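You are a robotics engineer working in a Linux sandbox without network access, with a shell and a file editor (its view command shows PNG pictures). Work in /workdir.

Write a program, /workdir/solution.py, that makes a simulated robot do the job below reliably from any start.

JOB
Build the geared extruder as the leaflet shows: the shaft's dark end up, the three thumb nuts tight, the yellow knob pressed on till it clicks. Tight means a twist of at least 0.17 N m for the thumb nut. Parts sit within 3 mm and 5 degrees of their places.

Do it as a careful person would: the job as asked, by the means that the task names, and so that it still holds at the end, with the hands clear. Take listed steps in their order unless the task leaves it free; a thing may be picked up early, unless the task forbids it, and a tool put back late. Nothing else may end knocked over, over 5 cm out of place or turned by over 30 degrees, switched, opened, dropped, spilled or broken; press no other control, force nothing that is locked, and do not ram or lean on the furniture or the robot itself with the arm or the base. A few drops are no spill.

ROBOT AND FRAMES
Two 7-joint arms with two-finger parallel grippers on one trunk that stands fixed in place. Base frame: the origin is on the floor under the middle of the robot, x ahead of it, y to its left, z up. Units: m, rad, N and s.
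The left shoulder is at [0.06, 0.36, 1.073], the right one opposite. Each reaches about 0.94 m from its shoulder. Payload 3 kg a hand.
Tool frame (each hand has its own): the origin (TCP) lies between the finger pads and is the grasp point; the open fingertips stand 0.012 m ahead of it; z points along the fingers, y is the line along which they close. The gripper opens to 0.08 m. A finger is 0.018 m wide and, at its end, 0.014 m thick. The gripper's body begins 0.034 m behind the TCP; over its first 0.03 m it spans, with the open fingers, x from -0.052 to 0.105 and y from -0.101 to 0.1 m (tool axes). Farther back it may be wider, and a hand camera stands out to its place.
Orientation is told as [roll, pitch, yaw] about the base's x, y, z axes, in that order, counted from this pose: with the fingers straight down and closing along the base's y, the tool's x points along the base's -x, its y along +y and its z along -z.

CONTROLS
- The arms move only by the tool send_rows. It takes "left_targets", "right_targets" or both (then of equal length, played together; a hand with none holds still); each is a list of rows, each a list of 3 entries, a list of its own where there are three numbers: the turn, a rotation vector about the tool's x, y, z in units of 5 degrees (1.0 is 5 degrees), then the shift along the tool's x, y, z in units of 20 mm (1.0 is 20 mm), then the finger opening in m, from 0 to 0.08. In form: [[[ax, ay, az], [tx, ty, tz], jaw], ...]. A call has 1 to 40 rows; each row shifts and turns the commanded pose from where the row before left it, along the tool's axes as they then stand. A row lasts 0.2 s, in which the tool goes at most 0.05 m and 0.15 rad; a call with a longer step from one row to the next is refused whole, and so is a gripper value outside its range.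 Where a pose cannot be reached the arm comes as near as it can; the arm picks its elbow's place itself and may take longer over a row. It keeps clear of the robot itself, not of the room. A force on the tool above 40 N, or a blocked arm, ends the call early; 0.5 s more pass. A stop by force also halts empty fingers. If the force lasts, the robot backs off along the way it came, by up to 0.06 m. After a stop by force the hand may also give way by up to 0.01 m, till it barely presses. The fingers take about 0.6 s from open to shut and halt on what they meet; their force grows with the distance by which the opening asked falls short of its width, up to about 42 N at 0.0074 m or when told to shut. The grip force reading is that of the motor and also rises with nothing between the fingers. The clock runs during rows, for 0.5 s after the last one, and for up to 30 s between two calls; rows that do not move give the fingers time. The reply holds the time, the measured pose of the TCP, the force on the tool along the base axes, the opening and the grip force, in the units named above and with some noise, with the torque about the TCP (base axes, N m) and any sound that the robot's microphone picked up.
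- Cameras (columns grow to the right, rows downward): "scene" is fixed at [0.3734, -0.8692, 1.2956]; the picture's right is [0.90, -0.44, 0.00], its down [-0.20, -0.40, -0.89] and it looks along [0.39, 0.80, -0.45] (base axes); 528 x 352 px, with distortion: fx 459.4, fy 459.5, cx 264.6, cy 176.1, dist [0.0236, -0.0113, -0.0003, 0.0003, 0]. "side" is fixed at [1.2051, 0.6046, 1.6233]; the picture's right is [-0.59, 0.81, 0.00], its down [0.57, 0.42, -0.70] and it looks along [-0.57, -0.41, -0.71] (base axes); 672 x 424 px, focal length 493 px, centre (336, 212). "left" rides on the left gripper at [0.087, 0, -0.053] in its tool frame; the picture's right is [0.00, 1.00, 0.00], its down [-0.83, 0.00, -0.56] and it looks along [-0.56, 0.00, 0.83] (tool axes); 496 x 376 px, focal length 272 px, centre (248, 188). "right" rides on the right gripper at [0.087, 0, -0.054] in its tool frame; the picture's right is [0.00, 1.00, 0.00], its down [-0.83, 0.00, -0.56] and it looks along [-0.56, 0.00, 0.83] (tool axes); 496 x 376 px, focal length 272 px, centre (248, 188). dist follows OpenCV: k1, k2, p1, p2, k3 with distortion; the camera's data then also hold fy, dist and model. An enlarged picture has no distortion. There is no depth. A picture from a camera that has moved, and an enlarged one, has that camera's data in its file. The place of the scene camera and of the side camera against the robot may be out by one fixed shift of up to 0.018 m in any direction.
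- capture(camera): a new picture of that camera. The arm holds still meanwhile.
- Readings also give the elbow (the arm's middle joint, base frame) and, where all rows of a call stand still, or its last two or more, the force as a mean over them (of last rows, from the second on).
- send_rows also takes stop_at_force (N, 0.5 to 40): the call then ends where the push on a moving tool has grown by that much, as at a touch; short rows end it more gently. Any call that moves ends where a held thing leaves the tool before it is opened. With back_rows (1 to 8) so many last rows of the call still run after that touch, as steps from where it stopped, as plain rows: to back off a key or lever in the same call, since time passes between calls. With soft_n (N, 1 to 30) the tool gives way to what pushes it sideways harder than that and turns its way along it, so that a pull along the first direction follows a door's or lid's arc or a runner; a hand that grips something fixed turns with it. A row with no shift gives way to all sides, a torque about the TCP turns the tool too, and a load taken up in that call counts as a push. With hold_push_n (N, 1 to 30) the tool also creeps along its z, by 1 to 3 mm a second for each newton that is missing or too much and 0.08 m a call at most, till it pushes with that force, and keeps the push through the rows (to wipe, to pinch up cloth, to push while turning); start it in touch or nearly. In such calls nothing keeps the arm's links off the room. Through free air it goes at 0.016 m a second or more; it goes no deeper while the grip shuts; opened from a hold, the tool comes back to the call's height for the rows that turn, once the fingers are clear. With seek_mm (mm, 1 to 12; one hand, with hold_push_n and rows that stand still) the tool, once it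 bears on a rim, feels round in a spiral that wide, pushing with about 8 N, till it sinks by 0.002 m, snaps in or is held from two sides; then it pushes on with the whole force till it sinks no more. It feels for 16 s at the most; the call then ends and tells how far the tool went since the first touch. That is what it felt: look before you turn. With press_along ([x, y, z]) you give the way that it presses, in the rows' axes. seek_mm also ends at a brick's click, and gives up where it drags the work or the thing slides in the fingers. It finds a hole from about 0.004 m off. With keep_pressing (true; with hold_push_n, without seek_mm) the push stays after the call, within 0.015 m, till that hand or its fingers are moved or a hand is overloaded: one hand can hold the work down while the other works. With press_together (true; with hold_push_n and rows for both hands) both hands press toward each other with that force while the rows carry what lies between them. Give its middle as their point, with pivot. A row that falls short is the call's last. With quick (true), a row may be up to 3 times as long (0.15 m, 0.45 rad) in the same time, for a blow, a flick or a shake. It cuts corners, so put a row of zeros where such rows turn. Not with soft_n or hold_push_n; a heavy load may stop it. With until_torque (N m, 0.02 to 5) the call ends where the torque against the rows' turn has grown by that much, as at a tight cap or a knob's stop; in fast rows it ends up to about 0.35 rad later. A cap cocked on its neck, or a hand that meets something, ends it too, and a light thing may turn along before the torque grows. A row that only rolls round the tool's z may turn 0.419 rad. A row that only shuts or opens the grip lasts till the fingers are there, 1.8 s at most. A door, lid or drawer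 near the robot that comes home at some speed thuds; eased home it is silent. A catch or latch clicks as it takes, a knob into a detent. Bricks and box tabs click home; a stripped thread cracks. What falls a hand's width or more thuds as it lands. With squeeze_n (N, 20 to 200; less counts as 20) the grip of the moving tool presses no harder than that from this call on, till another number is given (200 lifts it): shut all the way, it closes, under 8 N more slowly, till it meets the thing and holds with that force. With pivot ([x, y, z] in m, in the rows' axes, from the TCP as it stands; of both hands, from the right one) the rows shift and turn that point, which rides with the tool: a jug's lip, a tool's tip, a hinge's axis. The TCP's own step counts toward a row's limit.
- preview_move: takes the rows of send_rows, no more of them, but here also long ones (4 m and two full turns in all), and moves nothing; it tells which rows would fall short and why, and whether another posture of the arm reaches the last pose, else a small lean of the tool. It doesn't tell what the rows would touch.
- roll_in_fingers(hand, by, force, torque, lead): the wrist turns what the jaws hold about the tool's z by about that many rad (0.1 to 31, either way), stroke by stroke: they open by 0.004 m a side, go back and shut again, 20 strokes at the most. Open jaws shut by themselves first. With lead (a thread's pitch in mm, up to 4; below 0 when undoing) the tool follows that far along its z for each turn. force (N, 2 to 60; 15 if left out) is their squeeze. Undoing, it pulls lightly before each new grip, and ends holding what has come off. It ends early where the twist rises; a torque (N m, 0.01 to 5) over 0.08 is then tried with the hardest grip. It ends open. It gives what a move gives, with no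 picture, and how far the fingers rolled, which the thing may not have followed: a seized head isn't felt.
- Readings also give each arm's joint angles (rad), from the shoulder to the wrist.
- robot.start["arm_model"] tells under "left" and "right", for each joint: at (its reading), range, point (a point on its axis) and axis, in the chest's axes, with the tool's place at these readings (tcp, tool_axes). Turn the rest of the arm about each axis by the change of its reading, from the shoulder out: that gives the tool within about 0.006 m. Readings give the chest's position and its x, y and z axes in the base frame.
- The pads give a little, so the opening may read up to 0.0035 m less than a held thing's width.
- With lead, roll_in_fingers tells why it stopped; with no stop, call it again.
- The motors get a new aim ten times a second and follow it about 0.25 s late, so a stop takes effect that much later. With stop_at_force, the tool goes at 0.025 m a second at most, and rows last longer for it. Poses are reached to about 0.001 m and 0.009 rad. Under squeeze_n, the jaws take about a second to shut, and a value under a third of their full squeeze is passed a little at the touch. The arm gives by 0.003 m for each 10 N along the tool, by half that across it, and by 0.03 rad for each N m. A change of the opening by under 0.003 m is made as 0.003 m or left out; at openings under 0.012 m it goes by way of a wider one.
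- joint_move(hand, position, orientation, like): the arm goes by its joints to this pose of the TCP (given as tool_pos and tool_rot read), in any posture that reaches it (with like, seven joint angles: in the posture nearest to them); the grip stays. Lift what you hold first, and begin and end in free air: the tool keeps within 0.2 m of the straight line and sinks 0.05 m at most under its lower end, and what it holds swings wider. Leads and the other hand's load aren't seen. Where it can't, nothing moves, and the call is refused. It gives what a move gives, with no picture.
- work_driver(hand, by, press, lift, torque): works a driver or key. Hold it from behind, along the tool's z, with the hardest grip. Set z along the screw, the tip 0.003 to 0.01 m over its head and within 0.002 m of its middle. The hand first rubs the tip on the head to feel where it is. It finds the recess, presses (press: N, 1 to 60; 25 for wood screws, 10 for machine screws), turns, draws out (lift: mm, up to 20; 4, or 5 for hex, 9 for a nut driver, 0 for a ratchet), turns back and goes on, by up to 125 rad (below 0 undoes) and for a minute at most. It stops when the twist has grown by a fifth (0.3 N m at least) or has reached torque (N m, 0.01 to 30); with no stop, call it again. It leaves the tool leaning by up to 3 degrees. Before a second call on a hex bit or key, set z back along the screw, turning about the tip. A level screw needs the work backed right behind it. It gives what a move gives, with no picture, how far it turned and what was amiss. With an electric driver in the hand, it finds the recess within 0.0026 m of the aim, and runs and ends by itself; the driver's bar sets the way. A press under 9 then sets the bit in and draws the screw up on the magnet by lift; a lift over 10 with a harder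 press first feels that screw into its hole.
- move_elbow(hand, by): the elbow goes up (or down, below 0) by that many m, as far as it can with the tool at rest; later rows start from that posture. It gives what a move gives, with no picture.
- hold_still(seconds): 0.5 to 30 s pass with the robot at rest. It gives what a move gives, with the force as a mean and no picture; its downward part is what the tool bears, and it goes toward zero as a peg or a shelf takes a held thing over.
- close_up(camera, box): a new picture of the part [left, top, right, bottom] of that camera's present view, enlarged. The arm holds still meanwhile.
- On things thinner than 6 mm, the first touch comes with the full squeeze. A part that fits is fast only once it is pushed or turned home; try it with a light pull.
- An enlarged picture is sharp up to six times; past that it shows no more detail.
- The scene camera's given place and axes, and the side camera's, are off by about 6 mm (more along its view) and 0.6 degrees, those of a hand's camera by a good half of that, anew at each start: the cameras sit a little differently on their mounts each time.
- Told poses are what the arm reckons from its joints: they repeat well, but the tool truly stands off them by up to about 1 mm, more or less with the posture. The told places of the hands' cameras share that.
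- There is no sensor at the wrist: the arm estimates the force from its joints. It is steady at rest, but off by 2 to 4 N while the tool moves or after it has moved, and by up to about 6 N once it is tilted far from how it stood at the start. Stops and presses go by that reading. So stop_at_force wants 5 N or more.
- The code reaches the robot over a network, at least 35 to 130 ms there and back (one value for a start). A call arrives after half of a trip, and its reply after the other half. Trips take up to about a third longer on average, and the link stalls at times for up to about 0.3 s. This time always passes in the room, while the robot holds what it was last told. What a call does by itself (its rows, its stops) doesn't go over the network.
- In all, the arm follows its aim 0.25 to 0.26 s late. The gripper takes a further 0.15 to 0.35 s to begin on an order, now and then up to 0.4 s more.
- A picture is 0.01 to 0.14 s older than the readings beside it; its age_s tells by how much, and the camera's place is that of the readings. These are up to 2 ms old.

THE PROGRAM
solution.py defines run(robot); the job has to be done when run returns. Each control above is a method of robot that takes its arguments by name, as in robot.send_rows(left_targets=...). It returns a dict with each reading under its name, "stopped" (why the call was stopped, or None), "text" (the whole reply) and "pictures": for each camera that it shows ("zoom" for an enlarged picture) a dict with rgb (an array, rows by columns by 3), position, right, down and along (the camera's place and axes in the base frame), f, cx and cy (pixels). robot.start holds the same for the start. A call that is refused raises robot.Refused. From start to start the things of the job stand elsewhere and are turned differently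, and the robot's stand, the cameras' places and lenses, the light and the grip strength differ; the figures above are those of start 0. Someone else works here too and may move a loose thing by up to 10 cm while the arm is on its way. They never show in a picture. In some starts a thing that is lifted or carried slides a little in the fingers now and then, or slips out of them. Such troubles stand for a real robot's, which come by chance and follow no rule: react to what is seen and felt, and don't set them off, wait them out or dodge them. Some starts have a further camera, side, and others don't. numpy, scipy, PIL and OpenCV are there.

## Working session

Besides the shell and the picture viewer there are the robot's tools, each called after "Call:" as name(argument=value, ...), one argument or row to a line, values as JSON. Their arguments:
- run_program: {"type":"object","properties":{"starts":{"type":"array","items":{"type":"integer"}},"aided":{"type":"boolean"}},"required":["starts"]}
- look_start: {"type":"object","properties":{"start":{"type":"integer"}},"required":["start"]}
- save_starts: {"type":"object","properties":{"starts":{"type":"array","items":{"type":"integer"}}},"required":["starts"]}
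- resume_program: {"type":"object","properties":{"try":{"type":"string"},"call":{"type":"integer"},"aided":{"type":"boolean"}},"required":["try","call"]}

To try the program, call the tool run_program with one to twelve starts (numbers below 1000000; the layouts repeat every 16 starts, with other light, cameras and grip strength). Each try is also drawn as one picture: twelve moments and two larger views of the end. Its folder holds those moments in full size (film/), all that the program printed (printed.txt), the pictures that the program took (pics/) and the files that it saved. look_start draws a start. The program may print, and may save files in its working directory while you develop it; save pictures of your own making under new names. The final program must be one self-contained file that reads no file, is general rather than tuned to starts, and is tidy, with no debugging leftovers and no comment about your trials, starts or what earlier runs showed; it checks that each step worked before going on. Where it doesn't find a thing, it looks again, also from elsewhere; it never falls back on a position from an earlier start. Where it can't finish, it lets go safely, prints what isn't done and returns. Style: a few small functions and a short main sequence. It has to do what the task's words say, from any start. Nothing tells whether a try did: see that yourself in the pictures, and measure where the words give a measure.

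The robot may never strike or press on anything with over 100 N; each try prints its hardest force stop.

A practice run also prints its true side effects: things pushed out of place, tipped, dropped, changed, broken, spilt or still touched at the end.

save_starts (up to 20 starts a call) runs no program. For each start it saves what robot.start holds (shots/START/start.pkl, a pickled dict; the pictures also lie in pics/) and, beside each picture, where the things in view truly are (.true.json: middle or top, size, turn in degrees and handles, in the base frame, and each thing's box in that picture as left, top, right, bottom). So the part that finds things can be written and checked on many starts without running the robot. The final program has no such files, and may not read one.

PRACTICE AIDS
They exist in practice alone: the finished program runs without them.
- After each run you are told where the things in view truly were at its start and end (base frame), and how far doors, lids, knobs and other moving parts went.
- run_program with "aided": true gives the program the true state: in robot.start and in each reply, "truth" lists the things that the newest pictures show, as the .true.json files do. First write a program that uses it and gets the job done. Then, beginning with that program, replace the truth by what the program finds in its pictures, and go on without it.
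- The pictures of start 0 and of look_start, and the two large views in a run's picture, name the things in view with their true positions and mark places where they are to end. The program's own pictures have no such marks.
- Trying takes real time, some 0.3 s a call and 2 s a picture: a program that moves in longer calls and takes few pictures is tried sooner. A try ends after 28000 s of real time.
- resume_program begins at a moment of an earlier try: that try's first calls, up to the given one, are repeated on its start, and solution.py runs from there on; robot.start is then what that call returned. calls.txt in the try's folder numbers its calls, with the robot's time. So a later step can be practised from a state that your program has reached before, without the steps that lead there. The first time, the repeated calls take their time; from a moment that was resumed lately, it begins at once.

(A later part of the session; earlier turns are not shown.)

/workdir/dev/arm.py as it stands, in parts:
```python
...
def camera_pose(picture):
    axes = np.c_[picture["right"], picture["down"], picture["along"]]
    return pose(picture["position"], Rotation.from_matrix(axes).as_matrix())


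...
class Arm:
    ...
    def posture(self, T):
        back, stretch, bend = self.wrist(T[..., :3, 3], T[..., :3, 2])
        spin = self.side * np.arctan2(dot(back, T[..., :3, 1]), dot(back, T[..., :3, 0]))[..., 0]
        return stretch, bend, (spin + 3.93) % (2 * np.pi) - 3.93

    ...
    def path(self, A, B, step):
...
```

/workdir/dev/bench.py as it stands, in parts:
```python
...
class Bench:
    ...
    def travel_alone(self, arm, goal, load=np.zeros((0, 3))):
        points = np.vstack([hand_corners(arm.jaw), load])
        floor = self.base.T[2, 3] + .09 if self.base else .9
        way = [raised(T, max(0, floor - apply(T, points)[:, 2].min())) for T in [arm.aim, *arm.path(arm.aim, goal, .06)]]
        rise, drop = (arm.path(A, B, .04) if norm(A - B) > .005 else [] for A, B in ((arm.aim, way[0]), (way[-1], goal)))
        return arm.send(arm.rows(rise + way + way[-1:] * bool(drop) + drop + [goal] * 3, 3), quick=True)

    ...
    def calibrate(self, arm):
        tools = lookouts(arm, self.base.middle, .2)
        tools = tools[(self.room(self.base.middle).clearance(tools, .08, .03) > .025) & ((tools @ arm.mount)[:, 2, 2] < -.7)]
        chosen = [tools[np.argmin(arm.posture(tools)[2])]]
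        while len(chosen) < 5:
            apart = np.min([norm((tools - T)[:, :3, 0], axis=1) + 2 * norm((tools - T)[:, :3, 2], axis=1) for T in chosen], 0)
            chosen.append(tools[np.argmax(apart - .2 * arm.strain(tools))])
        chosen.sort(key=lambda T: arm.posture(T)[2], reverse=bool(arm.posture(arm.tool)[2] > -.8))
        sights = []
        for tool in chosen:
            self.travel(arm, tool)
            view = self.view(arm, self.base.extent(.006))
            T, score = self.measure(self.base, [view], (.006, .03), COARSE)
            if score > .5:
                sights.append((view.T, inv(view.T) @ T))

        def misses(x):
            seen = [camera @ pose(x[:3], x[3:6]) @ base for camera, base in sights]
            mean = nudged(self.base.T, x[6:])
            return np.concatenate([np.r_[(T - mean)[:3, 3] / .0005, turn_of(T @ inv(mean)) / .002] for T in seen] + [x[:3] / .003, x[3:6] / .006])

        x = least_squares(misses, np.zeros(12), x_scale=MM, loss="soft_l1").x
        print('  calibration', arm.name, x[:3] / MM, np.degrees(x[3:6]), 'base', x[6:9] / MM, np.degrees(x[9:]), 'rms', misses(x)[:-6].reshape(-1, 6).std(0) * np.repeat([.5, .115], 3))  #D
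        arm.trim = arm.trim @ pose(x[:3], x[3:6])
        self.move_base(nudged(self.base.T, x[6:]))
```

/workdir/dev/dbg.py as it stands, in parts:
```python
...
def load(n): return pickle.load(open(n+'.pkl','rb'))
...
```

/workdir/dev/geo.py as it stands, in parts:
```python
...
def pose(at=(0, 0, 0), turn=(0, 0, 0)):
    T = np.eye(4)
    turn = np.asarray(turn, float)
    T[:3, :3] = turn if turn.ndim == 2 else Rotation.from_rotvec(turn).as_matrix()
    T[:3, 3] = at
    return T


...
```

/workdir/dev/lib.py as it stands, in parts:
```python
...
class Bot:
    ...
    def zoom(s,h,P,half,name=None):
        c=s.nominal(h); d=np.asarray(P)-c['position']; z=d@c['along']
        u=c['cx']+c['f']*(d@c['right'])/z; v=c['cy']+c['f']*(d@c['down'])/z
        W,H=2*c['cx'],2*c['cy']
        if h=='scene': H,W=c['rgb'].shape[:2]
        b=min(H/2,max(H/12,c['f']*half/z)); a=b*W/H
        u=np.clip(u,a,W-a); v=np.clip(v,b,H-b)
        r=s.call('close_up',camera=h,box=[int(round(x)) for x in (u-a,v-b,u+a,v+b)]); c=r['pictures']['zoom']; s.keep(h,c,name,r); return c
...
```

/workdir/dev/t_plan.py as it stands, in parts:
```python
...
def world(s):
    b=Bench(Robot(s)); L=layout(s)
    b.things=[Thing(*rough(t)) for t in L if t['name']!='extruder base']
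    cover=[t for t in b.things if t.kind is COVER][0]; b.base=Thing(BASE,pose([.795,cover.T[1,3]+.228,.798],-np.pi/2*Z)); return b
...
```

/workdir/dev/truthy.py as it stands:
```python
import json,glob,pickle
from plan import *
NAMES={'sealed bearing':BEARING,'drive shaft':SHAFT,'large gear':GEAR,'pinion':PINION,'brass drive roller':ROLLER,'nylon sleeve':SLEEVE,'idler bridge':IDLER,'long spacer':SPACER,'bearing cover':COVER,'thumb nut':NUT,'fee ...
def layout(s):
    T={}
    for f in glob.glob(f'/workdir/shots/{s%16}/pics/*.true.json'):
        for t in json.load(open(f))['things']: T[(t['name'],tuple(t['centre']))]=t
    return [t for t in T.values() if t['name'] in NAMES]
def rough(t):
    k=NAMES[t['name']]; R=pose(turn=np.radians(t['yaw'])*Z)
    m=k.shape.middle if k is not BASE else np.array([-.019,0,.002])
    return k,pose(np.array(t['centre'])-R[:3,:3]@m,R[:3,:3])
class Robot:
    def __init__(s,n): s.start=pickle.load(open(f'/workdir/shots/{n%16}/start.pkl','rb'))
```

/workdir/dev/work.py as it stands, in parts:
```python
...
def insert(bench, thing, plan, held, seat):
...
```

Call:
run_program(
  starts=[0,1,2,3,4,5,6,7,9,11,12,13],
)

```text
start 0: the program ran to its end; ended at 60 s after 54 calls; force stops 0; side effects: none; picture: runs/028_start0/film.png
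truly, at the start (base frame, m): sealed bearing middle [0.745, 0.125, 0.758], turned -90.0 degrees; sealed bearing middle [0.745, 0.185, 0.758], turned -90.0 degrees; sealed bearing middle [0.745, 0.245, 0.758], turned -90.0 degrees; drive shaft middle [0.745, 0.305, 0.78], turned -90.0 degrees; large gear middle [0.815, 0.242, 0.76], turned -76.0 degrees; pinion middle [0.707, 0.194, 0.758], turned 47.0 degrees; brass drive roller middle [0.804, 0.343, 0.754], turned 28.0 degrees; nylon sleeve middle [0.855, 0.295, 0.759], turned -90.0 degrees; idler bridge middle [0.811, 0.099, 0.767], turned 77.0 degrees; long spacer middle [0.728, -0.172, 0.767], turned -161.0 degrees; bearing cover middle [0.835, -0.224, 0.763], turned -90.0 degrees; thumb nut middle [0.679, -0.359, 0.747], turned -39.0 degrees; thumb nut middle [0.815, -0.346, 0.756], turned 158.0 degrees; thumb nut middle [0.934, -0.41, 0.747], turned -14.0 degrees; feed knob middle [0.681, -0.118, 0.751], turned 52.0 degrees; extruder base middle [0.795, 0.004, 0.8], turned -90.0 degrees
truly, at the end (base frame, m): sealed bearing middle [0.745, 0.125, 0.758], turned -90.0 degrees; sealed bearing middle [0.745, 0.185, 0.758], turned -90.0 degrees; sealed bearing middle [0.745, 0.245, 0.758], turned -90.0 degrees; drive shaft middle [0.745, 0.305, 0.78], turned -90.0 degrees; large gear middle [0.815, 0.242, 0.76], turned -76.0 degrees; pinion middle [0.707, 0.194, 0.758], turned 47.0 degrees; brass drive roller middle [0.804, 0.343, 0.754], turned 28.0 degrees; nylon sleeve middle [0.855, 0.295, 0.759], turned -90.0 degrees; idler bridge middle [0.811, 0.099, 0.767], turned 77.0 degrees; long spacer middle [0.728, -0.172, 0.767], turned -161.0 degrees; bearing cover middle [0.835, -0.224, 0.763], turned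 -90.0 degrees; thumb nut middle [0.679, -0.359, 0.747], turned -39.0 degrees; thumb nut middle [0.815, -0.346, 0.756], turned 158.0 degrees; thumb nut middle [0.934, -0.41, 0.747], turned -14.0 degrees; feed knob middle [0.681, -0.118, 0.751], turned 52.0 degrees; extruder base middle [0.795, 0.004, 0.8], turned -90.0 degrees

start 1: the program ran to its end; ended at 65 s after 55 calls; force stops 0; side effects: none; picture: runs/028_start1/film.png
truly, at the start (base frame, m): sealed bearing middle [0.745, 0.025, 0.758], turned -90.0 degrees; sealed bearing middle [0.745, 0.085, 0.758], turned -90.0 degrees; sealed bearing middle [0.745, 0.145, 0.758], turned -90.0 degrees; drive shaft middle [0.745, 0.205, 0.78], turned -90.0 degrees; large gear middle [0.845, 0.13, 0.76], turned -141.0 degrees; pinion middle [0.715, -0.016, 0.758], turned -158.0 degrees; brass drive roller middle [0.658, 0.186, 0.746], turned 81.0 degrees; nylon sleeve middle [0.855, 0.195, 0.759], turned -90.0 degrees; idler bridge middle [0.668, -0.242, 0.752], turned 0.0 degrees; long spacer middle [0.704, -0.071, 0.767], turned 148.0 degrees; bearing cover middle [0.835, -0.324, 0.763], turned -90.0 degrees; thumb nut middle [0.747, -0.5, 0.747], turned -145.0 degrees; thumb nut middle [0.918, -0.392, 0.756], turned -128.0 degrees; thumb nut middle [0.656, -0.392, 0.747], turned -95.0 degrees; feed knob middle [0.693, -0.142, 0.757], turned -79.0 degrees
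truly, at the end (base frame, m): sealed bearing middle [0.745, 0.025, 0.758], turned -90.0 degrees; sealed bearing middle [0.745, 0.085, 0.758], turned -90.0 degrees; sealed bearing middle [0.745, 0.145, 0.758], turned -90.0 degrees; drive shaft middle [0.745, 0.205, 0.78], turned -90.0 degrees; large gear middle [0.845, 0.13, 0.76], turned -141.0 degrees; pinion middle [0.715, -0.016, 0.758], turned -158.0 degrees; brass drive roller middle [0.658, 0.186, 0.746], turned 81.0 degrees; nylon sleeve middle [0.855, 0.195, 0.759], turned -90.0 degrees; idler bridge middle [0.668, -0.242, 0.752], turned 0.0 degrees; long spacer middle [0.704, -0.071, 0.767], turned 148.0 degrees; bearing cover middle [0.835, -0.324, 0.763], turned -90.0 degrees; thumb nut middle [0.747, -0.5, 0.747], turned -145.0 degrees; thumb nut middle [0.918, -0.392, 0.756], turned -128.0 degrees; thumb nut middle [0.656, -0.392, 0.747], turned -95.0 degrees; feed knob middle [0.693, -0.142, 0.757], turned -79.0 degrees; extruder base middle [0.795, -0.096, 0.8], turned -90.0 degrees

start 2: the program ran to its end; ended at 66 s after 55 calls; force stops 1, the hardest at 108 N; side effects: none; picture: runs/028_start2/film.png
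truly, at the start (base frame, m): sealed bearing middle [0.745, 0.025, 0.758], turned -90.0 degrees; sealed bearing middle [0.745, 0.085, 0.758], turned -90.0 degrees; sealed bearing middle [0.745, 0.145, 0.758], turned -90.0 degrees; drive shaft middle [0.745, 0.205, 0.78], turned -90.0 degrees; large gear middle [0.819, 0.072, 0.76], turned 116.0 degrees; pinion middle [0.702, 0.139, 0.758], turned -37.0 degrees; brass drive roller middle [0.655, 0.21, 0.746], turned -24.0 degrees; nylon sleeve middle [0.855, 0.195, 0.759], turned -90.0 degrees; idler bridge middle [0.681, -0.28, 0.756], turned -99.0 degrees; long spacer middle [0.7, -0.246, 0.767], turned -114.0 degrees; bearing cover middle [0.835, -0.324, 0.763], turned -90.0 degrees; thumb nut middle [0.85, -0.49, 0.747], turned -2.0 degrees; thumb nut middle [0.731, -0.496, 0.747], turned -137.0 degrees; thumb nut middle [0.895, -0.414, 0.756], turned 14.0 degrees; feed knob middle [0.764, -0.335, 0.757], turned -15.0 degrees; extruder base middle [0.795, -0.096, 0.8], turned -90.0 degrees
truly, at the end (base frame, m): sealed bearing middle [0.745, 0.025, 0.758], turned -90.0 degrees; sealed bearing middle [0.745, 0.085, 0.758], turned -90.0 degrees; sealed bearing middle [0.745, 0.145, 0.758], turned -90.0 degrees; drive shaft middle [0.745, 0.205, 0.78], turned -90.0 degrees; large gear middle [0.819, 0.072, 0.76], turned 116.0 degrees; pinion middle [0.702, 0.139, 0.758], turned -37.0 degrees; brass drive roller middle [0.655, 0.21, 0.746], turned -24.0 degrees; nylon sleeve middle [0.855, 0.195, 0.759], turned -90.0 degrees; idler bridge middle [0.681, -0.28, 0.756], turned -99.0 degrees; long spacer middle [0.7, -0.246, 0.767], turned -114.0 degrees; bearing cover middle [0.835, -0.324, 0.763], turned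 -90.0 degrees; thumb nut middle [0.85, -0.49, 0.747], turned -2.0 degrees; thumb nut middle [0.731, -0.496, 0.747], turned -137.0 degrees; thumb nut middle [0.895, -0.414, 0.756], turned 14.0 degrees; feed knob middle [0.764, -0.335, 0.757], turned -15.0 degrees; extruder base middle [0.795, -0.096, 0.8], turned -90.0 degrees

start 3: the program ran to its end; ended at 65 s after 55 calls; force stops 0; side effects: none; picture: runs/028_start3/film.png
truly, at the start (base frame, m): sealed bearing middle [0.745, 0.225, 0.758], turned -90.0 degrees; sealed bearing middle [0.745, 0.285, 0.758], turned -90.0 degrees; sealed bearing middle [0.745, 0.345, 0.758], turned -90.0 degrees; drive shaft middle [0.745, 0.405, 0.78], turned -90.0 degrees; large gear middle [0.841, 0.268, 0.757], turned -105.0 degrees; pinion middle [0.81, 0.207, 0.758], turned -94.0 degrees; brass drive roller middle [0.693, 0.402, 0.754], turned 39.0 degrees; nylon sleeve middle [0.855, 0.395, 0.759], turned -90.0 degrees; idler bridge middle [0.687, -0.023, 0.756], turned -53.0 degrees; long spacer middle [0.704, 0.08, 0.767], turned -12.0 degrees; bearing cover middle [0.835, -0.124, 0.763], turned -90.0 degrees; thumb nut middle [0.676, -0.302, 0.747], turned 175.0 degrees; thumb nut middle [0.743, -0.292, 0.747], turned 70.0 degrees; thumb nut middle [0.862, -0.247, 0.756], turned -176.0 degrees; feed knob middle [0.709, -0.121, 0.757], turned -71.0 degrees; extruder base middle [0.795, 0.104, 0.8], turned -90.0 degrees
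truly, at the end (base frame, m): sealed bearing middle [0.745, 0.225, 0.758], turned -90.0 degrees; sealed bearing middle [0.745, 0.285, 0.758], turned -90.0 degrees; sealed bearing middle [0.745, 0.345, 0.758], turned -90.0 degrees; drive shaft middle [0.745, 0.405, 0.78], turned -90.0 degrees; large gear middle [0.841, 0.268, 0.757], turned -105.0 degrees; pinion middle [0.81, 0.207, 0.758], turned -94.0 degrees; brass drive roller middle [0.693, 0.402, 0.754], turned 39.0 degrees; nylon sleeve middle [0.855, 0.395, 0.759], turned -90.0 degrees; idler bridge middle [0.687, -0.023, 0.756], turned -53.0 degrees; long spacer middle [0.704, 0.08, 0.767], turned -12.0 degrees; bearing cover middle [0.835, -0.124, 0.763], turned -90.0 degrees; thumb nut middle [0.676, -0.302, 0.747], turned 175.0 degrees; thumb nut middle [0.743, -0.292, 0.747], turned 70.0 degrees; thumb nut middle [0.862, -0.247, 0.756], turned -176.0 degrees; feed knob middle [0.709, -0.121, 0.757], turned -71.0 degrees; extruder base middle [0.795, 0.104, 0.8], turned -90.0 degrees

start 4: the program ran to its end; ended at 65 s after 55 calls; force stops 1, the hardest at 69 N; side effects: none; picture: runs/028_start4/film.png
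truly, at the start (base frame, m): sealed bearing middle [0.745, 0.025, 0.758], turned -90.0 degrees; sealed bearing middle [0.745, 0.085, 0.758], turned -90.0 degrees; sealed bearing middle [0.745, 0.145, 0.758], turned -90.0 degrees; drive shaft middle [0.745, 0.205, 0.78], turned -90.0 degrees; large gear middle [0.68, 0.02, 0.755], turned 19.0 degrees; pinion middle [0.693, -0.143, 0.758], turned -84.0 degrees; brass drive roller middle [0.801, 0.264, 0.746], turned -123.0 degrees; nylon sleeve middle [0.855, 0.195, 0.759], turned -90.0 degrees; idler bridge middle [0.785, -0.22, 0.767], turned -90.0 degrees; long spacer middle [0.704, -0.197, 0.767], turned -159.0 degrees; bearing cover middle [0.835, -0.324, 0.763], turned -90.0 degrees; thumb nut middle [0.711, -0.505, 0.747], turned -22.0 degrees; thumb nut middle [0.763, -0.386, 0.756], turned -123.0 degrees; thumb nut middle [0.745, -0.428, 0.756], turned -174.0 degrees; feed knob middle [0.699, -0.323, 0.757], turned 57.0 degrees; extruder base middle [0.795, -0.096, 0.8], turned -90.0 degrees
truly, at the end (base frame, m): sealed bearing middle [0.745, 0.025, 0.758], turned -90.0 degrees; sealed bearing middle [0.745, 0.085, 0.758], turned -90.0 degrees; sealed bearing middle [0.745, 0.145, 0.758], turned -90.0 degrees; drive shaft middle [0.745, 0.205, 0.78], turned -90.0 degrees; large gear middle [0.68, 0.02, 0.755], turned 19.0 degrees; pinion middle [0.693, -0.143, 0.758], turned -84.0 degrees; brass drive roller middle [0.801, 0.264, 0.746], turned -123.0 degrees; nylon sleeve middle [0.855, 0.195, 0.759], turned -90.0 degrees; idler bridge middle [0.785, -0.22, 0.767], turned -90.0 degrees; long spacer middle [0.704, -0.197, 0.767], turned -159.0 degrees; bearing cover middle [0.835, -0.324, 0.763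], turned -90.0 degrees; thumb nut middle [0.711, -0.505, 0.747], turned -22.0 degrees; thumb nut middle [0.763, -0.386, 0.756], turned -123.0 degrees; thumb nut middle [0.745, -0.428, 0.756], turned -174.0 degrees; feed knob middle [0.699, -0.323, 0.757], turned 57.0 degrees; extruder base middle [0.795, -0.096, 0.8], turned -90.0 degrees

start 5: the program ran to its end; ended at 63 s after 55 calls; force stops 0; side effects: none; picture: runs/028_start5/film.png
truly, at the start (base frame, m): sealed bearing middle [0.745, 0.125, 0.758], turned -90.0 degrees; sealed bearing middle [0.745, 0.185, 0.758], turned -90.0 degrees; sealed bearing middle [0.745, 0.245, 0.758], turned -90.0 degrees; drive shaft middle [0.745, 0.305, 0.78], turned -90.0 degrees; large gear middle [0.82, 0.21, 0.763], turned -90.0 degrees; pinion middle [0.661, -0.081, 0.749], turned -96.0 degrees; brass drive roller middle [0.631, 0.354, 0.746], turned 149.0 degrees; nylon sleeve middle [0.855, 0.295, 0.759], turned -90.0 degrees; idler bridge middle [0.694, 0.009, 0.756], turned -84.0 degrees; long spacer middle [0.792, -0.123, 0.767], turned -28.0 degrees; bearing cover middle [0.835, -0.224, 0.763], turned -90.0 degrees; thumb nut middle [0.895, -0.365, 0.749], turned 153.0 degrees; thumb nut middle [0.706, -0.276, 0.756], turned -5.0 degrees; thumb nut middle [0.773, -0.399, 0.747], turned 153.0 degrees; feed knob middle [0.75, -0.223, 0.757], turned -177.0 degrees; extruder base middle [0.795, 0.004, 0.8], turned -90.0 degrees
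truly, at the end (base frame, m): sealed bearing middle [0.745, 0.125, 0.758], turned -90.0 degrees; sealed bearing middle [0.745, 0.185, 0.758], turned -90.0 degrees; sealed bearing middle [0.745, 0.245, 0.758], turned -90.0 degrees; drive shaft middle [0.745, 0.305, 0.78], turned -90.0 degrees; large gear middle [0.82, 0.21, 0.763], turned -90.0 degrees; pinion middle [0.661, -0.081, 0.749], turned -96.0 degrees; brass drive roller middle [0.631, 0.354, 0.746], turned 149.0 degrees; nylon sleeve middle [0.855, 0.295, 0.759], turned -90.0 degrees; idler bridge middle [0.694, 0.009, 0.756], turned -84.0 degrees; long spacer middle [0.792, -0.123, 0.767], turned -28.0 degrees; bearing cover middle [0.835, -0.224, 0.763], turned -90.0 degrees; thumb nut middle [0.895, -0.365, 0.749], turned 153.0 degrees; thumb nut middle [0.706, -0.276, 0.756], turned -5.0 degrees; thumb nut middle [0.773, -0.399, 0.747], turned 153.0 degrees; feed knob middle [0.75, -0.223, 0.757], turned -177.0 degrees; extruder base middle [0.795, 0.004, 0.8], turned -90.0 degrees

start 6: the program ran to its end; ended at 64 s after 55 calls; force stops 0; side effects: none; picture: runs/028_start6/film.png
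truly, at the start (base frame, m): sealed bearing middle [0.745, 0.125, 0.758], turned -90.0 degrees; sealed bearing middle [0.745, 0.185, 0.758], turned -90.0 degrees; sealed bearing middle [0.745, 0.245, 0.758], turned -90.0 degrees; drive shaft middle [0.745, 0.305, 0.78], turned -90.0 degrees; large gear middle [0.85, 0.241, 0.757], turned -172.0 degrees; pinion middle [0.698, 0.111, 0.758], turned 34.0 degrees; brass drive roller middle [0.756, 0.278, 0.754], turned -79.0 degrees; nylon sleeve middle [0.855, 0.295, 0.759], turned -90.0 degrees; idler bridge middle [0.669, 0.023, 0.754], turned 19.0 degrees; long spacer middle [0.662, -0.197, 0.746], turned 97.0 degrees; bearing cover middle [0.835, -0.224, 0.763], turned -90.0 degrees; thumb nut middle [0.682, -0.293, 0.751], turned 64.0 degrees; thumb nut middle [0.765, -0.297, 0.756], turned 87.0 degrees; thumb nut middle [0.743, -0.362, 0.751], turned 55.0 degrees; feed knob middle [0.697, -0.176, 0.757], turned -156.0 degrees; extruder base middle [0.795, 0.004, 0.8], turned -90.0 degrees
truly, at the end (base frame, m): sealed bearing middle [0.745, 0.125, 0.758], turned -90.0 degrees; sealed bearing middle [0.745, 0.185, 0.758], turned -90.0 degrees; sealed bearing middle [0.745, 0.245, 0.758], turned -90.0 degrees; drive shaft middle [0.745, 0.305, 0.78], turned -90.0 degrees; large gear middle [0.85, 0.241, 0.757], turned -172.0 degrees; pinion middle [0.698, 0.111, 0.758], turned 34.0 degrees; brass drive roller middle [0.756, 0.278, 0.754], turned -79.0 degrees; nylon sleeve middle [0.855, 0.295, 0.759], turned -90.0 degrees; idler bridge middle [0.669, 0.023, 0.754], turned 19.0 degrees; long spacer middle [0.662, -0.197, 0.746], turned 97.0 degrees; bearing cover middle [0.835, -0.224, 0.763], turned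 -90.0 degrees; thumb nut middle [0.682, -0.293, 0.751], turned 64.0 degrees; thumb nut middle [0.765, -0.297, 0.756], turned 87.0 degrees; thumb nut middle [0.743, -0.362, 0.751], turned 55.0 degrees; feed knob middle [0.697, -0.176, 0.757], turned -156.0 degrees; extruder base middle [0.795, 0.004, 0.8], turned -90.0 degrees

start 7: the program ran to its end; ended at 65 s after 55 calls; force stops 0; side effects: none; picture: runs/028_start7/film.png
truly, at the start (base frame, m): sealed bearing middle [0.745, 0.125, 0.758], turned -90.0 degrees; sealed bearing middle [0.745, 0.185, 0.758], turned -90.0 degrees; sealed bearing middle [0.745, 0.245, 0.758], turned -90.0 degrees; drive shaft middle [0.745, 0.305, 0.78], turned -90.0 degrees; large gear middle [0.82, 0.21, 0.763], turned -90.0 degrees; pinion middle [0.702, -0.047, 0.758], turned 72.0 degrees; brass drive roller middle [0.658, 0.276, 0.746], turned -65.0 degrees; nylon sleeve middle [0.855, 0.295, 0.759], turned -90.0 degrees; idler bridge middle [0.699, -0.248, 0.767], turned -6.0 degrees; long spacer middle [0.718, 0.089, 0.767], turned -95.0 degrees; bearing cover middle [0.835, -0.224, 0.763], turned -90.0 degrees; thumb nut middle [0.914, -0.315, 0.756], turned -174.0 degrees; thumb nut middle [0.709, -0.35, 0.756], turned -168.0 degrees; thumb nut middle [0.662, -0.396, 0.747], turned 5.0 degrees; feed knob middle [0.795, -0.134, 0.757], turned 124.0 degrees
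truly, at the end (base frame, m): sealed bearing middle [0.745, 0.125, 0.758], turned -90.0 degrees; sealed bearing middle [0.745, 0.185, 0.758], turned -90.0 degrees; sealed bearing middle [0.745, 0.245, 0.758], turned -90.0 degrees; drive shaft middle [0.745, 0.305, 0.78], turned -90.0 degrees; large gear middle [0.82, 0.21, 0.763], turned -90.0 degrees; pinion middle [0.702, -0.047, 0.758], turned 72.0 degrees; brass drive roller middle [0.658, 0.276, 0.746], turned -65.0 degrees; nylon sleeve middle [0.855, 0.295, 0.759], turned -90.0 degrees; idler bridge middle [0.699, -0.248, 0.767], turned -6.0 degrees; long spacer middle [0.718, 0.089, 0.767], turned -95.0 degrees; bearing cover middle [0.835, -0.224, 0.763], turned -90.0 degrees; thumb nut middle [0.914, -0.315, 0.756], turned -174.0 degrees; thumb nut middle [0.709, -0.35, 0.756], turned -168.0 degrees; thumb nut middle [0.662, -0.396, 0.747], turned 5.0 degrees; feed knob middle [0.795, -0.134, 0.757], turned 124.0 degrees; extruder base middle [0.795, 0.004, 0.8], turned -90.0 degrees

start 9: the program ran to its end; ended at 63 s after 55 calls; force stops 0; side effects: none; picture: runs/028_start9/film.png
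truly, at the start (base frame, m): sealed bearing middle [0.745, 0.125, 0.758], turned -90.0 degrees; sealed bearing middle [0.745, 0.185, 0.758], turned -90.0 degrees; sealed bearing middle [0.745, 0.245, 0.758], turned -90.0 degrees; drive shaft middle [0.745, 0.305, 0.78], turned -90.0 degrees; large gear middle [0.82, 0.21, 0.763], turned -90.0 degrees; pinion middle [0.717, 0.064, 0.758], turned 44.0 degrees; brass drive roller middle [0.759, 0.332, 0.754], turned 18.0 degrees; nylon sleeve middle [0.855, 0.295, 0.759], turned -90.0 degrees; idler bridge middle [0.745, -0.134, 0.767], turned -104.0 degrees; long spacer middle [0.745, -0.19, 0.767], turned -90.0 degrees; bearing cover middle [0.835, -0.224, 0.763], turned -90.0 degrees; thumb nut middle [0.881, -0.387, 0.747], turned -109.0 degrees; thumb nut middle [0.753, -0.364, 0.749], turned -179.0 degrees; thumb nut middle [0.935, -0.301, 0.747], turned -86.0 degrees; feed knob middle [0.733, -0.25, 0.757], turned -135.0 degrees; extruder base middle [0.795, 0.004, 0.8], turned -90.0 degrees
truly, at the end (base frame, m): sealed bearing middle [0.745, 0.125, 0.758], turned -90.0 degrees; sealed bearing middle [0.745, 0.185, 0.758], turned -90.0 degrees; sealed bearing middle [0.745, 0.245, 0.758], turned -90.0 degrees; drive shaft middle [0.745, 0.305, 0.78], turned -90.0 degrees; large gear middle [0.82, 0.21, 0.763], turned -90.0 degrees; pinion middle [0.717, 0.064, 0.758], turned 44.0 degrees; brass drive roller middle [0.759, 0.332, 0.754], turned 18.0 degrees; nylon sleeve middle [0.855, 0.295, 0.759], turned -90.0 degrees; idler bridge middle [0.745, -0.134, 0.767], turned -104.0 degrees; long spacer middle [0.745, -0.19, 0.767], turned -90.0 degrees; bearing cover middle [0.835, -0.224, 0.763], turned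 -90.0 degrees; thumb nut middle [0.881, -0.387, 0.747], turned -109.0 degrees; thumb nut middle [0.753, -0.364, 0.749], turned -179.0 degrees; thumb nut middle [0.935, -0.301, 0.747], turned -86.0 degrees; feed knob middle [0.733, -0.25, 0.757], turned -135.0 degrees; extruder base middle [0.795, 0.004, 0.8], turned -90.0 degrees

start 11: the program ran to its end; ended at 66 s after 55 calls; force stops 0; side effects: none; picture: runs/028_start11/film.png
truly, at the start (base frame, m): sealed bearing middle [0.745, 0.075, 0.758], turned -90.0 degrees; sealed bearing middle [0.745, 0.135, 0.758], turned -90.0 degrees; sealed bearing middle [0.745, 0.195, 0.758], turned -90.0 degrees; drive shaft middle [0.745, 0.255, 0.78], turned -90.0 degrees; large gear middle [0.846, 0.088, 0.757], turned -67.0 degrees; pinion middle [0.66, -0.092, 0.749], turned -52.0 degrees; brass drive roller middle [0.792, 0.205, 0.754], turned -109.0 degrees; nylon sleeve middle [0.855, 0.245, 0.759], turned -90.0 degrees; idler bridge middle [0.676, -0.017, 0.756], turned 86.0 degrees; long spacer middle [0.696, -0.307, 0.767], turned 68.0 degrees; bearing cover middle [0.835, -0.274, 0.763], turned -90.0 degrees; thumb nut middle [0.793, -0.443, 0.747], turned -132.0 degrees; thumb nut middle [0.695, -0.361, 0.756], turned -63.0 degrees; thumb nut middle [0.746, -0.367, 0.756], turned 81.0 degrees; feed knob middle [0.741, -0.289, 0.757], turned 64.0 degrees; extruder base middle [0.795, -0.046, 0.8], turned -90.0 degrees
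truly, at the end (base frame, m): sealed bearing middle [0.745, 0.075, 0.758], turned -90.0 degrees; sealed bearing middle [0.745, 0.135, 0.758], turned -90.0 degrees; sealed bearing middle [0.745, 0.195, 0.758], turned -90.0 degrees; drive shaft middle [0.745, 0.255, 0.78], turned -90.0 degrees; large gear middle [0.846, 0.088, 0.757], turned -67.0 degrees; pinion middle [0.66, -0.092, 0.749], turned -52.0 degrees; brass drive roller middle [0.792, 0.205, 0.754], turned -109.0 degrees; nylon sleeve middle [0.855, 0.245, 0.759], turned -90.0 degrees; idler bridge middle [0.676, -0.017, 0.756], turned 86.0 degrees; long spacer middle [0.696, -0.307, 0.767], turned 68.0 degrees; bearing cover middle [0.835, -0.274, 0.763], turned -90.0 degrees; thumb nut middle [0.793, -0.443, 0.747], turned -132.0 degrees; thumb nut middle [0.695, -0.361, 0.756], turned -63.0 degrees; thumb nut middle [0.746, -0.367, 0.756], turned 81.0 degrees; feed knob middle [0.741, -0.289, 0.757], turned 64.0 degrees; extruder base middle [0.795, -0.046, 0.8], turned -90.0 degrees

start 12: the program ran to its end; ended at 68 s after 55 calls; force stops 0; side effects: none; picture: runs/028_start12/film.png
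truly, at the start (base frame, m): sealed bearing middle [0.745, 0.125, 0.758], turned -90.0 degrees; sealed bearing middle [0.745, 0.185, 0.758], turned -90.0 degrees; sealed bearing middle [0.745, 0.245, 0.758], turned -90.0 degrees; drive shaft middle [0.745, 0.305, 0.78], turned -90.0 degrees; large gear middle [0.696, 0.004, 0.757], turned -76.0 degrees; pinion middle [0.663, 0.157, 0.749], turned 86.0 degrees; brass drive roller middle [0.8, 0.331, 0.754], turned -120.0 degrees; nylon sleeve middle [0.855, 0.295, 0.759], turned -90.0 degrees; idler bridge middle [0.74, -0.244, 0.767], turned 93.0 degrees; long spacer middle [0.825, -0.127, 0.767], turned -108.0 degrees; bearing cover middle [0.835, -0.224, 0.763], turned -90.0 degrees; thumb nut middle [0.845, -0.393, 0.747], turned 61.0 degrees; thumb nut middle [0.668, -0.293, 0.747], turned -149.0 degrees; thumb nut middle [0.91, -0.28, 0.756], turned 51.0 degrees; feed knob middle [0.712, -0.149, 0.757], turned 75.0 degrees; extruder base middle [0.795, 0.004, 0.8], turned -90.0 degrees
truly, at the end (base frame, m): sealed bearing middle [0.745, 0.125, 0.758], turned -90.0 degrees; sealed bearing middle [0.745, 0.185, 0.758], turned -90.0 degrees; sealed bearing middle [0.745, 0.245, 0.758], turned -90.0 degrees; drive shaft middle [0.745, 0.305, 0.78], turned -90.0 degrees; large gear middle [0.696, 0.004, 0.757], turned -76.0 degrees; pinion middle [0.663, 0.157, 0.749], turned 86.0 degrees; brass drive roller middle [0.8, 0.331, 0.754], turned -120.0 degrees; nylon sleeve middle [0.855, 0.295, 0.759], turned -90.0 degrees; idler bridge middle [0.74, -0.244, 0.767], turned 93.0 degrees; long spacer middle [0.825, -0.127, 0.767], turned -108.0 degrees; bearing cover middle [0.835, -0.224, 0.763], turned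 -90.0 degrees; thumb nut middle [0.845, -0.393, 0.747], turned 61.0 degrees; thumb nut middle [0.668, -0.293, 0.747], turned -149.0 degrees; thumb nut middle [0.91, -0.28, 0.756], turned 51.0 degrees; feed knob middle [0.712, -0.149, 0.757], turned 75.0 degrees; extruder base middle [0.795, 0.004, 0.8], turned -90.0 degrees

start 13: the program ran to its end; ended at 61 s after 55 calls; force stops 0; side effects: none; picture: runs/028_start13/film.png
truly, at the start (base frame, m): sealed bearing middle [0.745, 0.175, 0.758], turned -90.0 degrees; sealed bearing middle [0.745, 0.235, 0.758], turned -90.0 degrees; sealed bearing middle [0.745, 0.295, 0.758], turned -90.0 degrees; drive shaft middle [0.745, 0.355, 0.78], turned -90.0 degrees; large gear middle [0.825, 0.22, 0.757], turned -166.0 degrees; pinion middle [0.658, 0.04, 0.749], turned -114.0 degrees; brass drive roller middle [0.656, 0.308, 0.746], turned -36.0 degrees; nylon sleeve middle [0.855, 0.345, 0.759], turned -90.0 degrees; idler bridge middle [0.698, -0.033, 0.767], turned -170.0 degrees; long spacer middle [0.701, -0.149, 0.767], turned -69.0 degrees; bearing cover middle [0.835, -0.174, 0.763], turned -90.0 degrees; thumb nut middle [0.923, -0.318, 0.75], turned 11.0 degrees; thumb nut middle [0.763, -0.258, 0.756], turned -160.0 degrees; thumb nut middle [0.929, -0.255, 0.749], turned -30.0 degrees; feed knob middle [0.704, -0.21, 0.757], turned 12.0 degrees; extruder base middle [0.795, 0.054, 0.8], turned -90.0 degrees
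truly, at the end (base frame, m): sealed bearing middle [0.745, 0.175, 0.758], turned -90.0 degrees; sealed bearing middle [0.745, 0.235, 0.758], turned -90.0 degrees; sealed bearing middle [0.745, 0.295, 0.758], turned -90.0 degrees; drive shaft middle [0.745, 0.355, 0.78], turned -90.0 degrees; large gear middle [0.825, 0.22, 0.757], turned -166.0 degrees; pinion middle [0.658, 0.04, 0.749], turned -114.0 degrees; brass drive roller middle [0.656, 0.308, 0.746], turned -36.0 degrees; nylon sleeve middle [0.855, 0.345, 0.759], turned -90.0 degrees; idler bridge middle [0.698, -0.033, 0.767], turned -170.0 degrees; long spacer middle [0.701, -0.149, 0.767], turned -69.0 degrees; bearing cover middle [0.835, -0.174, 0.763], turned -90.0 degrees; thumb nut middle [0.923, -0.318, 0.75], turned 11.0 degrees; thumb nut middle [0.763, -0.258, 0.756], turned -160.0 degrees; thumb nut middle [0.929, -0.255, 0.749], turned -30.0 degrees; feed knob middle [0.704, -0.21, 0.757], turned 12.0 degrees; extruder base middle [0.795, 0.054, 0.8], turned -90.0 degrees
```

```bash
cd /workdir; for d in runs/028_start*; do echo $d $(grep -v "^    f0\(0[2-9]\|1\)" $d/log.txt | sed 's/moved.*at/at/; s/base \[.*rms/rms/; s/  */ /g; s/calibration//' | cut -c1-110); done | cut -c1-420
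```

```text
runs/028_start0 22:14:17 f001_base score 0.77 at [789.6 -19.4 801.5] tilt 0.5 right [4.96 2.01 6.39] [-0.19 -0.03 0.05] rms [0.08 0.05 0.19 0.09 0.03 0.05] left [-0.97 -1.01 -5.68] [ 0. -0.27 -0.03] rms [0.09 0.14 0.14 0.08 0.05 0.05] 22:14:43 == checkpoint 0 call 54 t 60 22:15:09 3.064795169
runs/028_start1 22:14:31 f001_base score 0.84 at [ 791. -118.2 795.2] tilt 0.2 right [ 3. 4.81 -0.4 ] [-0.07 0.01 0.03] rms [0.07 0.08 0.19 0.18 0.12 0.04] left [-2.59 -1.06 2.99] [-0.04 -0.12 0.02] rms [0.16 0.05 0.07 0.04 0.06 0.02] 22:15:01 == checkpoint 0 call 55 t 65 22:15:24 3.026776349
runs/028_start11 22:14:46 f001_base score 0.81 at [794.5 -63. 793.5] tilt 0.3 right [-1.19 2.27 -3.25] [-0.04 -0.17 0.09] rms [0.03 0.07 0.27 0.1 0.06 0.04] left [0.6 0.46 1.82] [ 0.06 -0.39 0.12] rms [0.16 0.09 0.09 0.11 0.1 0.05] 22:15:16 == checkpoint 0 call 55 t 66 22:15:39 3.01596453
runs/028_start12 22:14:48 f001_base score 0.83 at [794.9 -15.2 799.9] tilt 0.3 right [-0.6 0.14 2.35] [0.24 0.24 0.16] rms [0.16 0.16 0.27 0.11 0.06 0.03] left [1.86 0.64 6.12] [-0.36 0.22 -0.4 ] rms [0.12 0.11 0.11 0.08 0.05 0.03] 22:15:18 == checkpoint 0 call 55 t 67 22:15:40 3.11865677
runs/028_start13 22:14:32 f001_base score 0.72 at [792. 34.3 794.4] tilt 0.4 right [ 2.1 4.77 -0.18] [-0.15 -0.03 -0.08] rms [0.15 0.24 0.25 0.12 0.03 0.06] left [-1.32 -2.03 4.09] [-0.24 0.1 -0.13] rms [0.13 0.07 0.19 0.02 0.07 0.06] 22:15:01 == checkpoint 0 call 55 t 61 22:15:22 3.137286839
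runs/028_start2 22:14:18 f001_base score 0.83 at [ 792.8 -112.7 794.3] tilt 0.3 right [-1.39 4.02 -1.4 ] [ 0.11 -0.1 -0.22] rms [0.04 0.07 0.26 0.07 0.06 0.04] left [-0.97 -1.8 5.74] [0.03 0.23 0.14] rms [0.06 0.07 0.23 0.03 0.04 0.02] 22:14:45 [call 25 stopped: stopped in row 15 (left hand): the force on the tool passed its limit at 108 N (the reading == checkpoint 0 call 55 t 66 22:15:10 3.07553832
runs/028_start3 22:14:18 f001_base score 0.72 at [792.9 84.9 798.2] tilt 0.3 right [0.25 1.94 1.5 ] [-0.03 0.01 -0.2 ] rms [0.08 0.22 0.29 0.12 0.08 0.03] left [-1.64 0.99 3.5 ] [-0.22 0.21 0.32] rms [0.16 0.13 0.19 0.04 0.06 0.03] 22:14:44 == checkpoint 0 call 55 t 64 22:15:09 3.109960069
runs/028_start4 22:14:33 f001_base score 0.86 at [ 792.5 -111.5 799.3] tilt 0.3 right [-2.87 1.9 1.99] [0.09 0.12 0.12] rms [0.21 0.21 0.28 0.09 0.06 0.04] left [-2.92 -0.08 -1.83] [-0.45 -0.19 0.23] rms [0.13 0.08 0.16 0.07 0.07 0.02] 22:15:03 [call 25 stopped: stopped in row 15 (left hand): the force on the tool passed its limit at 69 N (the readings == checkpoint 0 call 55 t 65 22:15:25 3.09616701
runs/028_start5 22:14:48 f001_base score 0.86 at [793.9 -18.2 798.1] tilt 0.2 right [1.75 1.73 1.48] [0.01 0.06 0.13] rms [0.03 0.1 0.26 0.09 0.05 0.02] left [ 1.17 3.05 -1.87] [0.1 0.05 0.35] rms [0.07 0.11 0.24 0.03 0.04 0.04] 22:15:17 == checkpoint 0 call 55 t 62 22:15:38 2.966593079
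runs/028_start6 22:14:18 f001_base score 0.84 at [796.4 -11.1 798.8] tilt 0.3 right [-2.91 -2.56 0.61] [ 0.01 -0.14 -0. ] rms [0.19 0.15 0.14 0.03 0.04 0.02] left [-3.42 0.69 -0.67] [0.27 0.02 0.28] rms [0.09 0.16 0.24 0.05 0.04 0.12] 22:14:43 == checkpoint 0 call 55 t 63 22:15:09 2.98859757
runs/028_start7 22:14:32 f001_base score 0.84 at [791.3 -16. 806.1] tilt 0.1 right [2.59 0.17 9.59] [-0.02 -0.26 0.14] rms [0.12 0.08 0.24 0.09 0.05 0.04] left [-3.56 -2.24 2.97] [0.04 0.04 0.15] rms [0.04 0.06 0.19 0.07 0.08 0.06] 22:15:02 == checkpoint 0 call 55 t 65 22:15:25 3.128644809
runs/028_start9 22:14:48 f001_base score 0.83 at [795.4 -13. 796. ] tilt 0.6 right [ 0.63 -0.15 -1.84] [-0.07 -0.47 -0.49] rms [0.17 0.14 0.2 0.09 0.06 0.02] left [-1.48 -3.04 -2.41] [0.07 0.26 0.06] rms [0.01 0.09 0.28 0.06 0.07 0.03] 22:15:17 == checkpoint 0 call 55 t 63 22:15:38 3.039693998
```

```bash
cd /workdir; grep -v "_base" runs/028_start2/log.txt | cut -c1-600; sed -n 20,28p runs/028_start2/calls.txt; ls runs/028_start2/pics | sed -n 1,60p | tr '\n' ' '; python3 - <<'E'
import sys,glob,json; sys.path.insert(0,'dev')
from dbg import *
for f in sorted(glob.glob('runs/028_start2/pics/*zoom.json'))[6:11]:
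    j=json.load(open(f)); print(f[-14:],j['position'],j['along'],j['right'])
E
```

```text
22:14:18
  calibration right [-1.39  4.02 -1.4 ] [ 0.11 -0.1  -0.22] base [ 2.17 -1.53  2.9 ] [-0.29 -0.1   0.12] rms [0.04 0.07 0.26 0.07 0.06 0.04]
  calibration left [-0.97 -1.8   5.74] [0.03 0.23 0.14] base [ 0.34 -0.7   0.39] [-0.05  0.03  0.02] rms [0.06 0.07 0.23 0.03 0.04 0.02]
22:14:45
    [call 25 stopped: stopped in row 15 (left hand): the force on the tool passed its limit at 108 N (the readings are from after the stop)]
== checkpoint 0 call 55 t 66
22:15:10 3.07553832
20 33.3 s close_up
21 35.5 s send_rows
22 35.5 s close_up
23 38.1 s send_rows
24 38.2 s close_up
25 41.8 s send_rows
26 41.8 s close_up
27 41.9 s close_up
28 43.7 s send_rows
000_left.json 000_left.png 000_right.json 000_right.png 000_scene.json 000_scene.png 000_side.json 000_side.png 004_zoom.json 004_zoom.png 006_zoom.json 006_zoom.png 009_zoom.json 009_zoom.png 011_zoom.json 011_zoom.png 014_zoom.json 014_zoom.png 016_zoom.json 016_zoom.png 020_zoom.json 020_zoom.png 023_zoom.json 023_zoom.png 025_zoom.json 025_zoom.png 028_zoom.json 028_zoom.png 030_zoom.json 030_zoom.png 033_zoom.json 033_zoom.png 034_zoom.json 034_zoom.png 036_zoom.json 036_zoom.png 037_zoom.json 037_zoom.png 039_zoom.json 039_zoom.png 040_zoom.json 040_zoom.png 043_zoom.json 043_zoom.png 044_zoom.json 044_zoom.png 046_zoom.json 046_zoom.png 047_zoom.json 047_zoom.png 051_zoom.json 051_zoom.png 052_zoom.json 052_zoom.png 055_zoom.json 055_zoom.png 056_zoom.json 056_zoom.png 058_zoom.json 058_zoom.png /020_zoom.json [0.7948, -0.0247, 1.0056] [-0.0016, -0.3547, -0.935] [-1.0, 0.0036, 0.0005]
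/023_zoom.json [0.6743, -0.0259, 0.9626] [0.6052, -0.345, -0.7175] [0.4973, 0.8676, 0.0022]
/025_zoom.json [0.7336, -0.131, 1.0063] [0.3043, 0.1723, -0.9368] [0.498, -0.8672, 0.0022]
/028_zoom.json [0.7747, -0.096, 1.0183] [0.0986, -0.0008, -0.9951] [0.0001, -1.0, 0.0009]
/030_zoom.json [0.8363, -0.1198, 1.0131] [-0.2094, 0.1203, -0.9704] [-0.5022, -0.8647, 0.0011]
```

View /workdir/runs/028_start2/film.png

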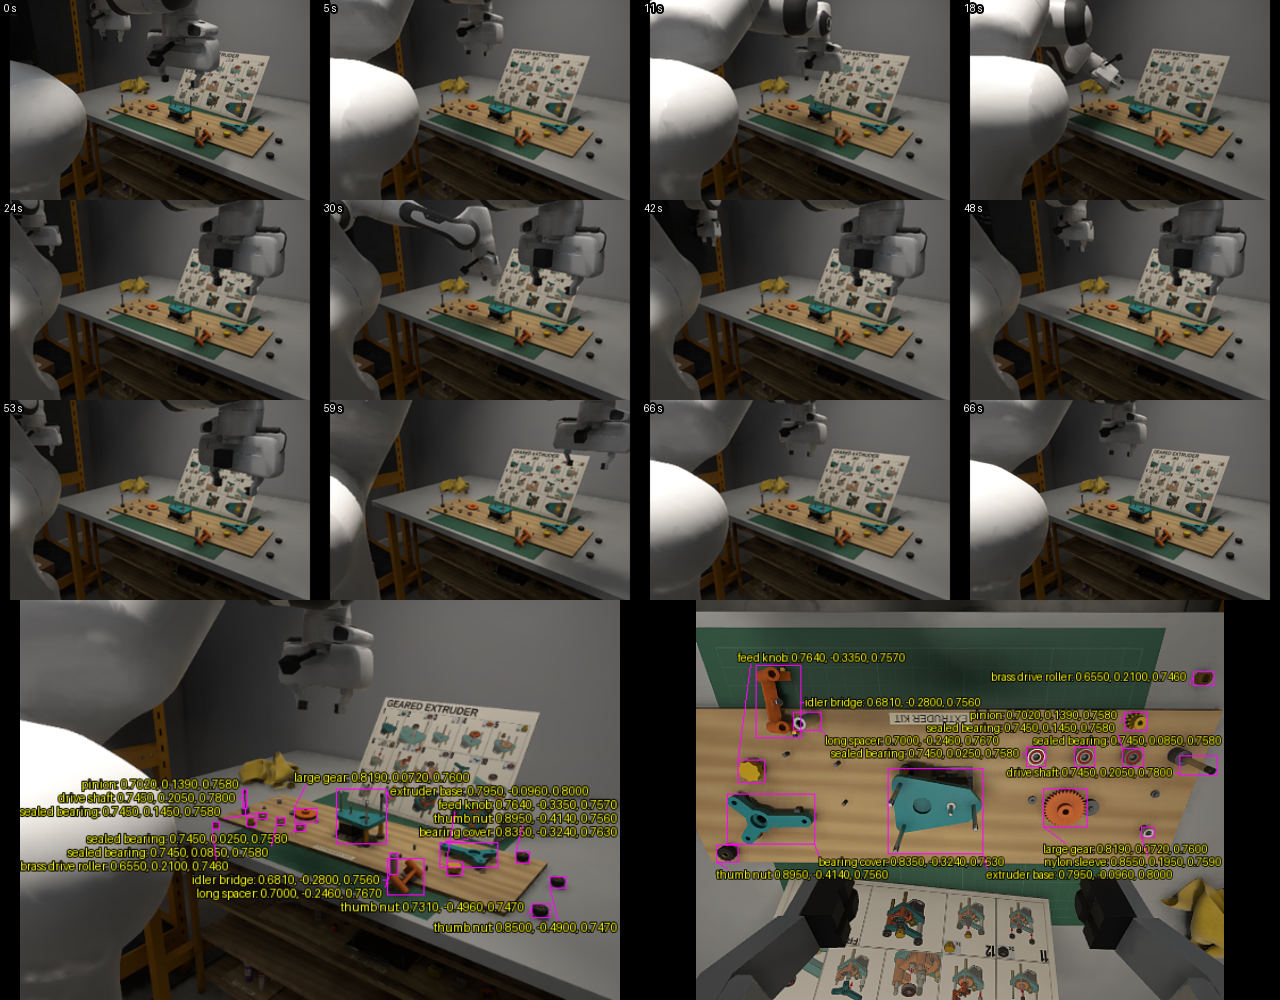

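```bash
cd /workdir; python3 - <<'E'
import sys,glob,json; sys.path.insert(0,'dev')
from t_plan import *
b=world(2); arm=b.arms[0]
c=pickle.load(open('runs/028_start2/ck_0.pkl','rb')); arm.mount=c['mounts'][0]
J=lambda n: camera_pose(json.load(open('runs/028_start2/pics/%s_zoom.json'%n)))@inv(arm.mount)
A=J('030'); S=J('033'); B=pose((.71, .585, 1.04), .14 * Y) @ FINGERS_DOWN
print('stop',S[:3,3]/MM,S[:3,2]*100,np.array(arm.posture(S))*100)
arm.aim=A
def fake(rows,**o): 
    T=A
    for k,r in enumerate(rows):
        T=T@pose(np.array(r[1])*.02,np.array(r[0])*np.radians(5)); print(k+1,T[:3,3]/MM,T[:3,2]*100,np.array(arm.posture(T))*100,'wrist',(T[:3,3]-.207*T[:3,2])/MM)
arm.send=fake; b.travel_alone(arm,B)
E
for s in 1 4; do python3 -c "
import json,glob
for f in sorted(glob.glob('/workdir/runs/028_start$s/pics/*zoom.json'))[10:12]: j=json.load(open(f)); print($s,j['position'],j['along'])"; done; grep "call 25" runs/028_start4/log.txt
```

```text
stop [ 711.4  565.3 1038.4] [-12.   -0.4 -99.3] [ 64.5 134.6 -38.2]
1 [782.4 -88.2 933.2] [ 29.9 -17.6 -93.8] [  69.6   80.8 -310.3] wrist [ 720.6  -51.8 1127.4]
2 [776.4 -32.1 942.1] [ 26.5 -16.2 -95.1] [  67.    76.3 -287. ] wrist [ 721.6    1.5 1138.9]
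3 [770.4  24.  951. ] [ 22.9 -14.9 -96.2] [  64.7   75.9 -263.8] wrist [ 722.9   54.8 1150.1]
4 [764.3  80.1 959.9] [ 19.3 -13.5 -97.2] [  62.8   77.9 -240.5] wrist [ 724.3  108.  1161.1]
5 [758.3 136.2 968.8] [ 15.7 -12.  -98. ] [  61.4   81.6 -217.2] wrist [ 725.8  161.1 1171.7]
6 [752.2 192.3 977.7] [ 12.  -10.5 -98.7] [  60.4   86.5 -193.9] wrist [ 727.5  214.1 1182. ]
7 [746.2 248.4 986.6] [  8.2  -9.  -99.3] [  59.8   92.4 -170.7] wrist [ 729.2  267.1 1192. ]
8 [740.2 304.5 995.5] [  4.4  -7.5 -99.6] [  59.7   99.  -147.4] wrist [ 731.   320.1 1201.7]
9 [ 734.1  360.6 1004.4] [  0.7  -6.  -99.8] [  60.1  106.1 -124.1] wrist [ 732.7  373.  1211. ]
10 [ 728.1  416.7 1013.3] [ -3.1  -4.5 -99.9] [  60.8  113.6 -100.8] wrist [ 734.4  426.  1220. ]
11 [ 722.1  472.8 1022.2] [ -6.8  -3.  -99.7] [ 62.  121.5 -77.5] wrist [ 736.1  479.  1228.6]
12 [ 716.   528.9 1031.1] [-10.4  -1.5 -99.4] [ 63.5 129.9 -54.3] wrist [ 737.5  532.  1237. ]
13 [ 710.  585. 1040.] [-14.  -0. -99.] [ 65.4 138.8 -31. ] wrist [ 738.9  585.  1245. ]
14 [ 710.  585. 1040.] [-14.   0. -99.] [ 65.4 138.8 -31. ] wrist [ 738.9  585.  1245. ]
15 [ 710.  585. 1040.] [-14.   0. -99.] [ 65.4 138.8 -31. ] wrist [ 738.9  585.  1245. ]
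16 [ 710.  585. 1040.] [-14.   0. -99.] [ 65.4 138.8 -31. ] wrist [ 738.9  585.  1245. ]
1 [0.8389, -0.1205, 1.0133] [-0.2162, 0.1179, -0.9692]
1 [0.6387, 0.5693, 1.102] [0.4269, -0.0044, -0.9043]
4 [0.8361, -0.119, 1.0139] [-0.2118, 0.1217, -0.9697]
4 [0.6336, 0.5741, 1.1012] [0.4583, -0.0626, -0.8865]
    [call 25 stopped: stopped in row 15 (left hand): the force on the tool passed its limit at 69 N (the readings are from after the stop)]
```

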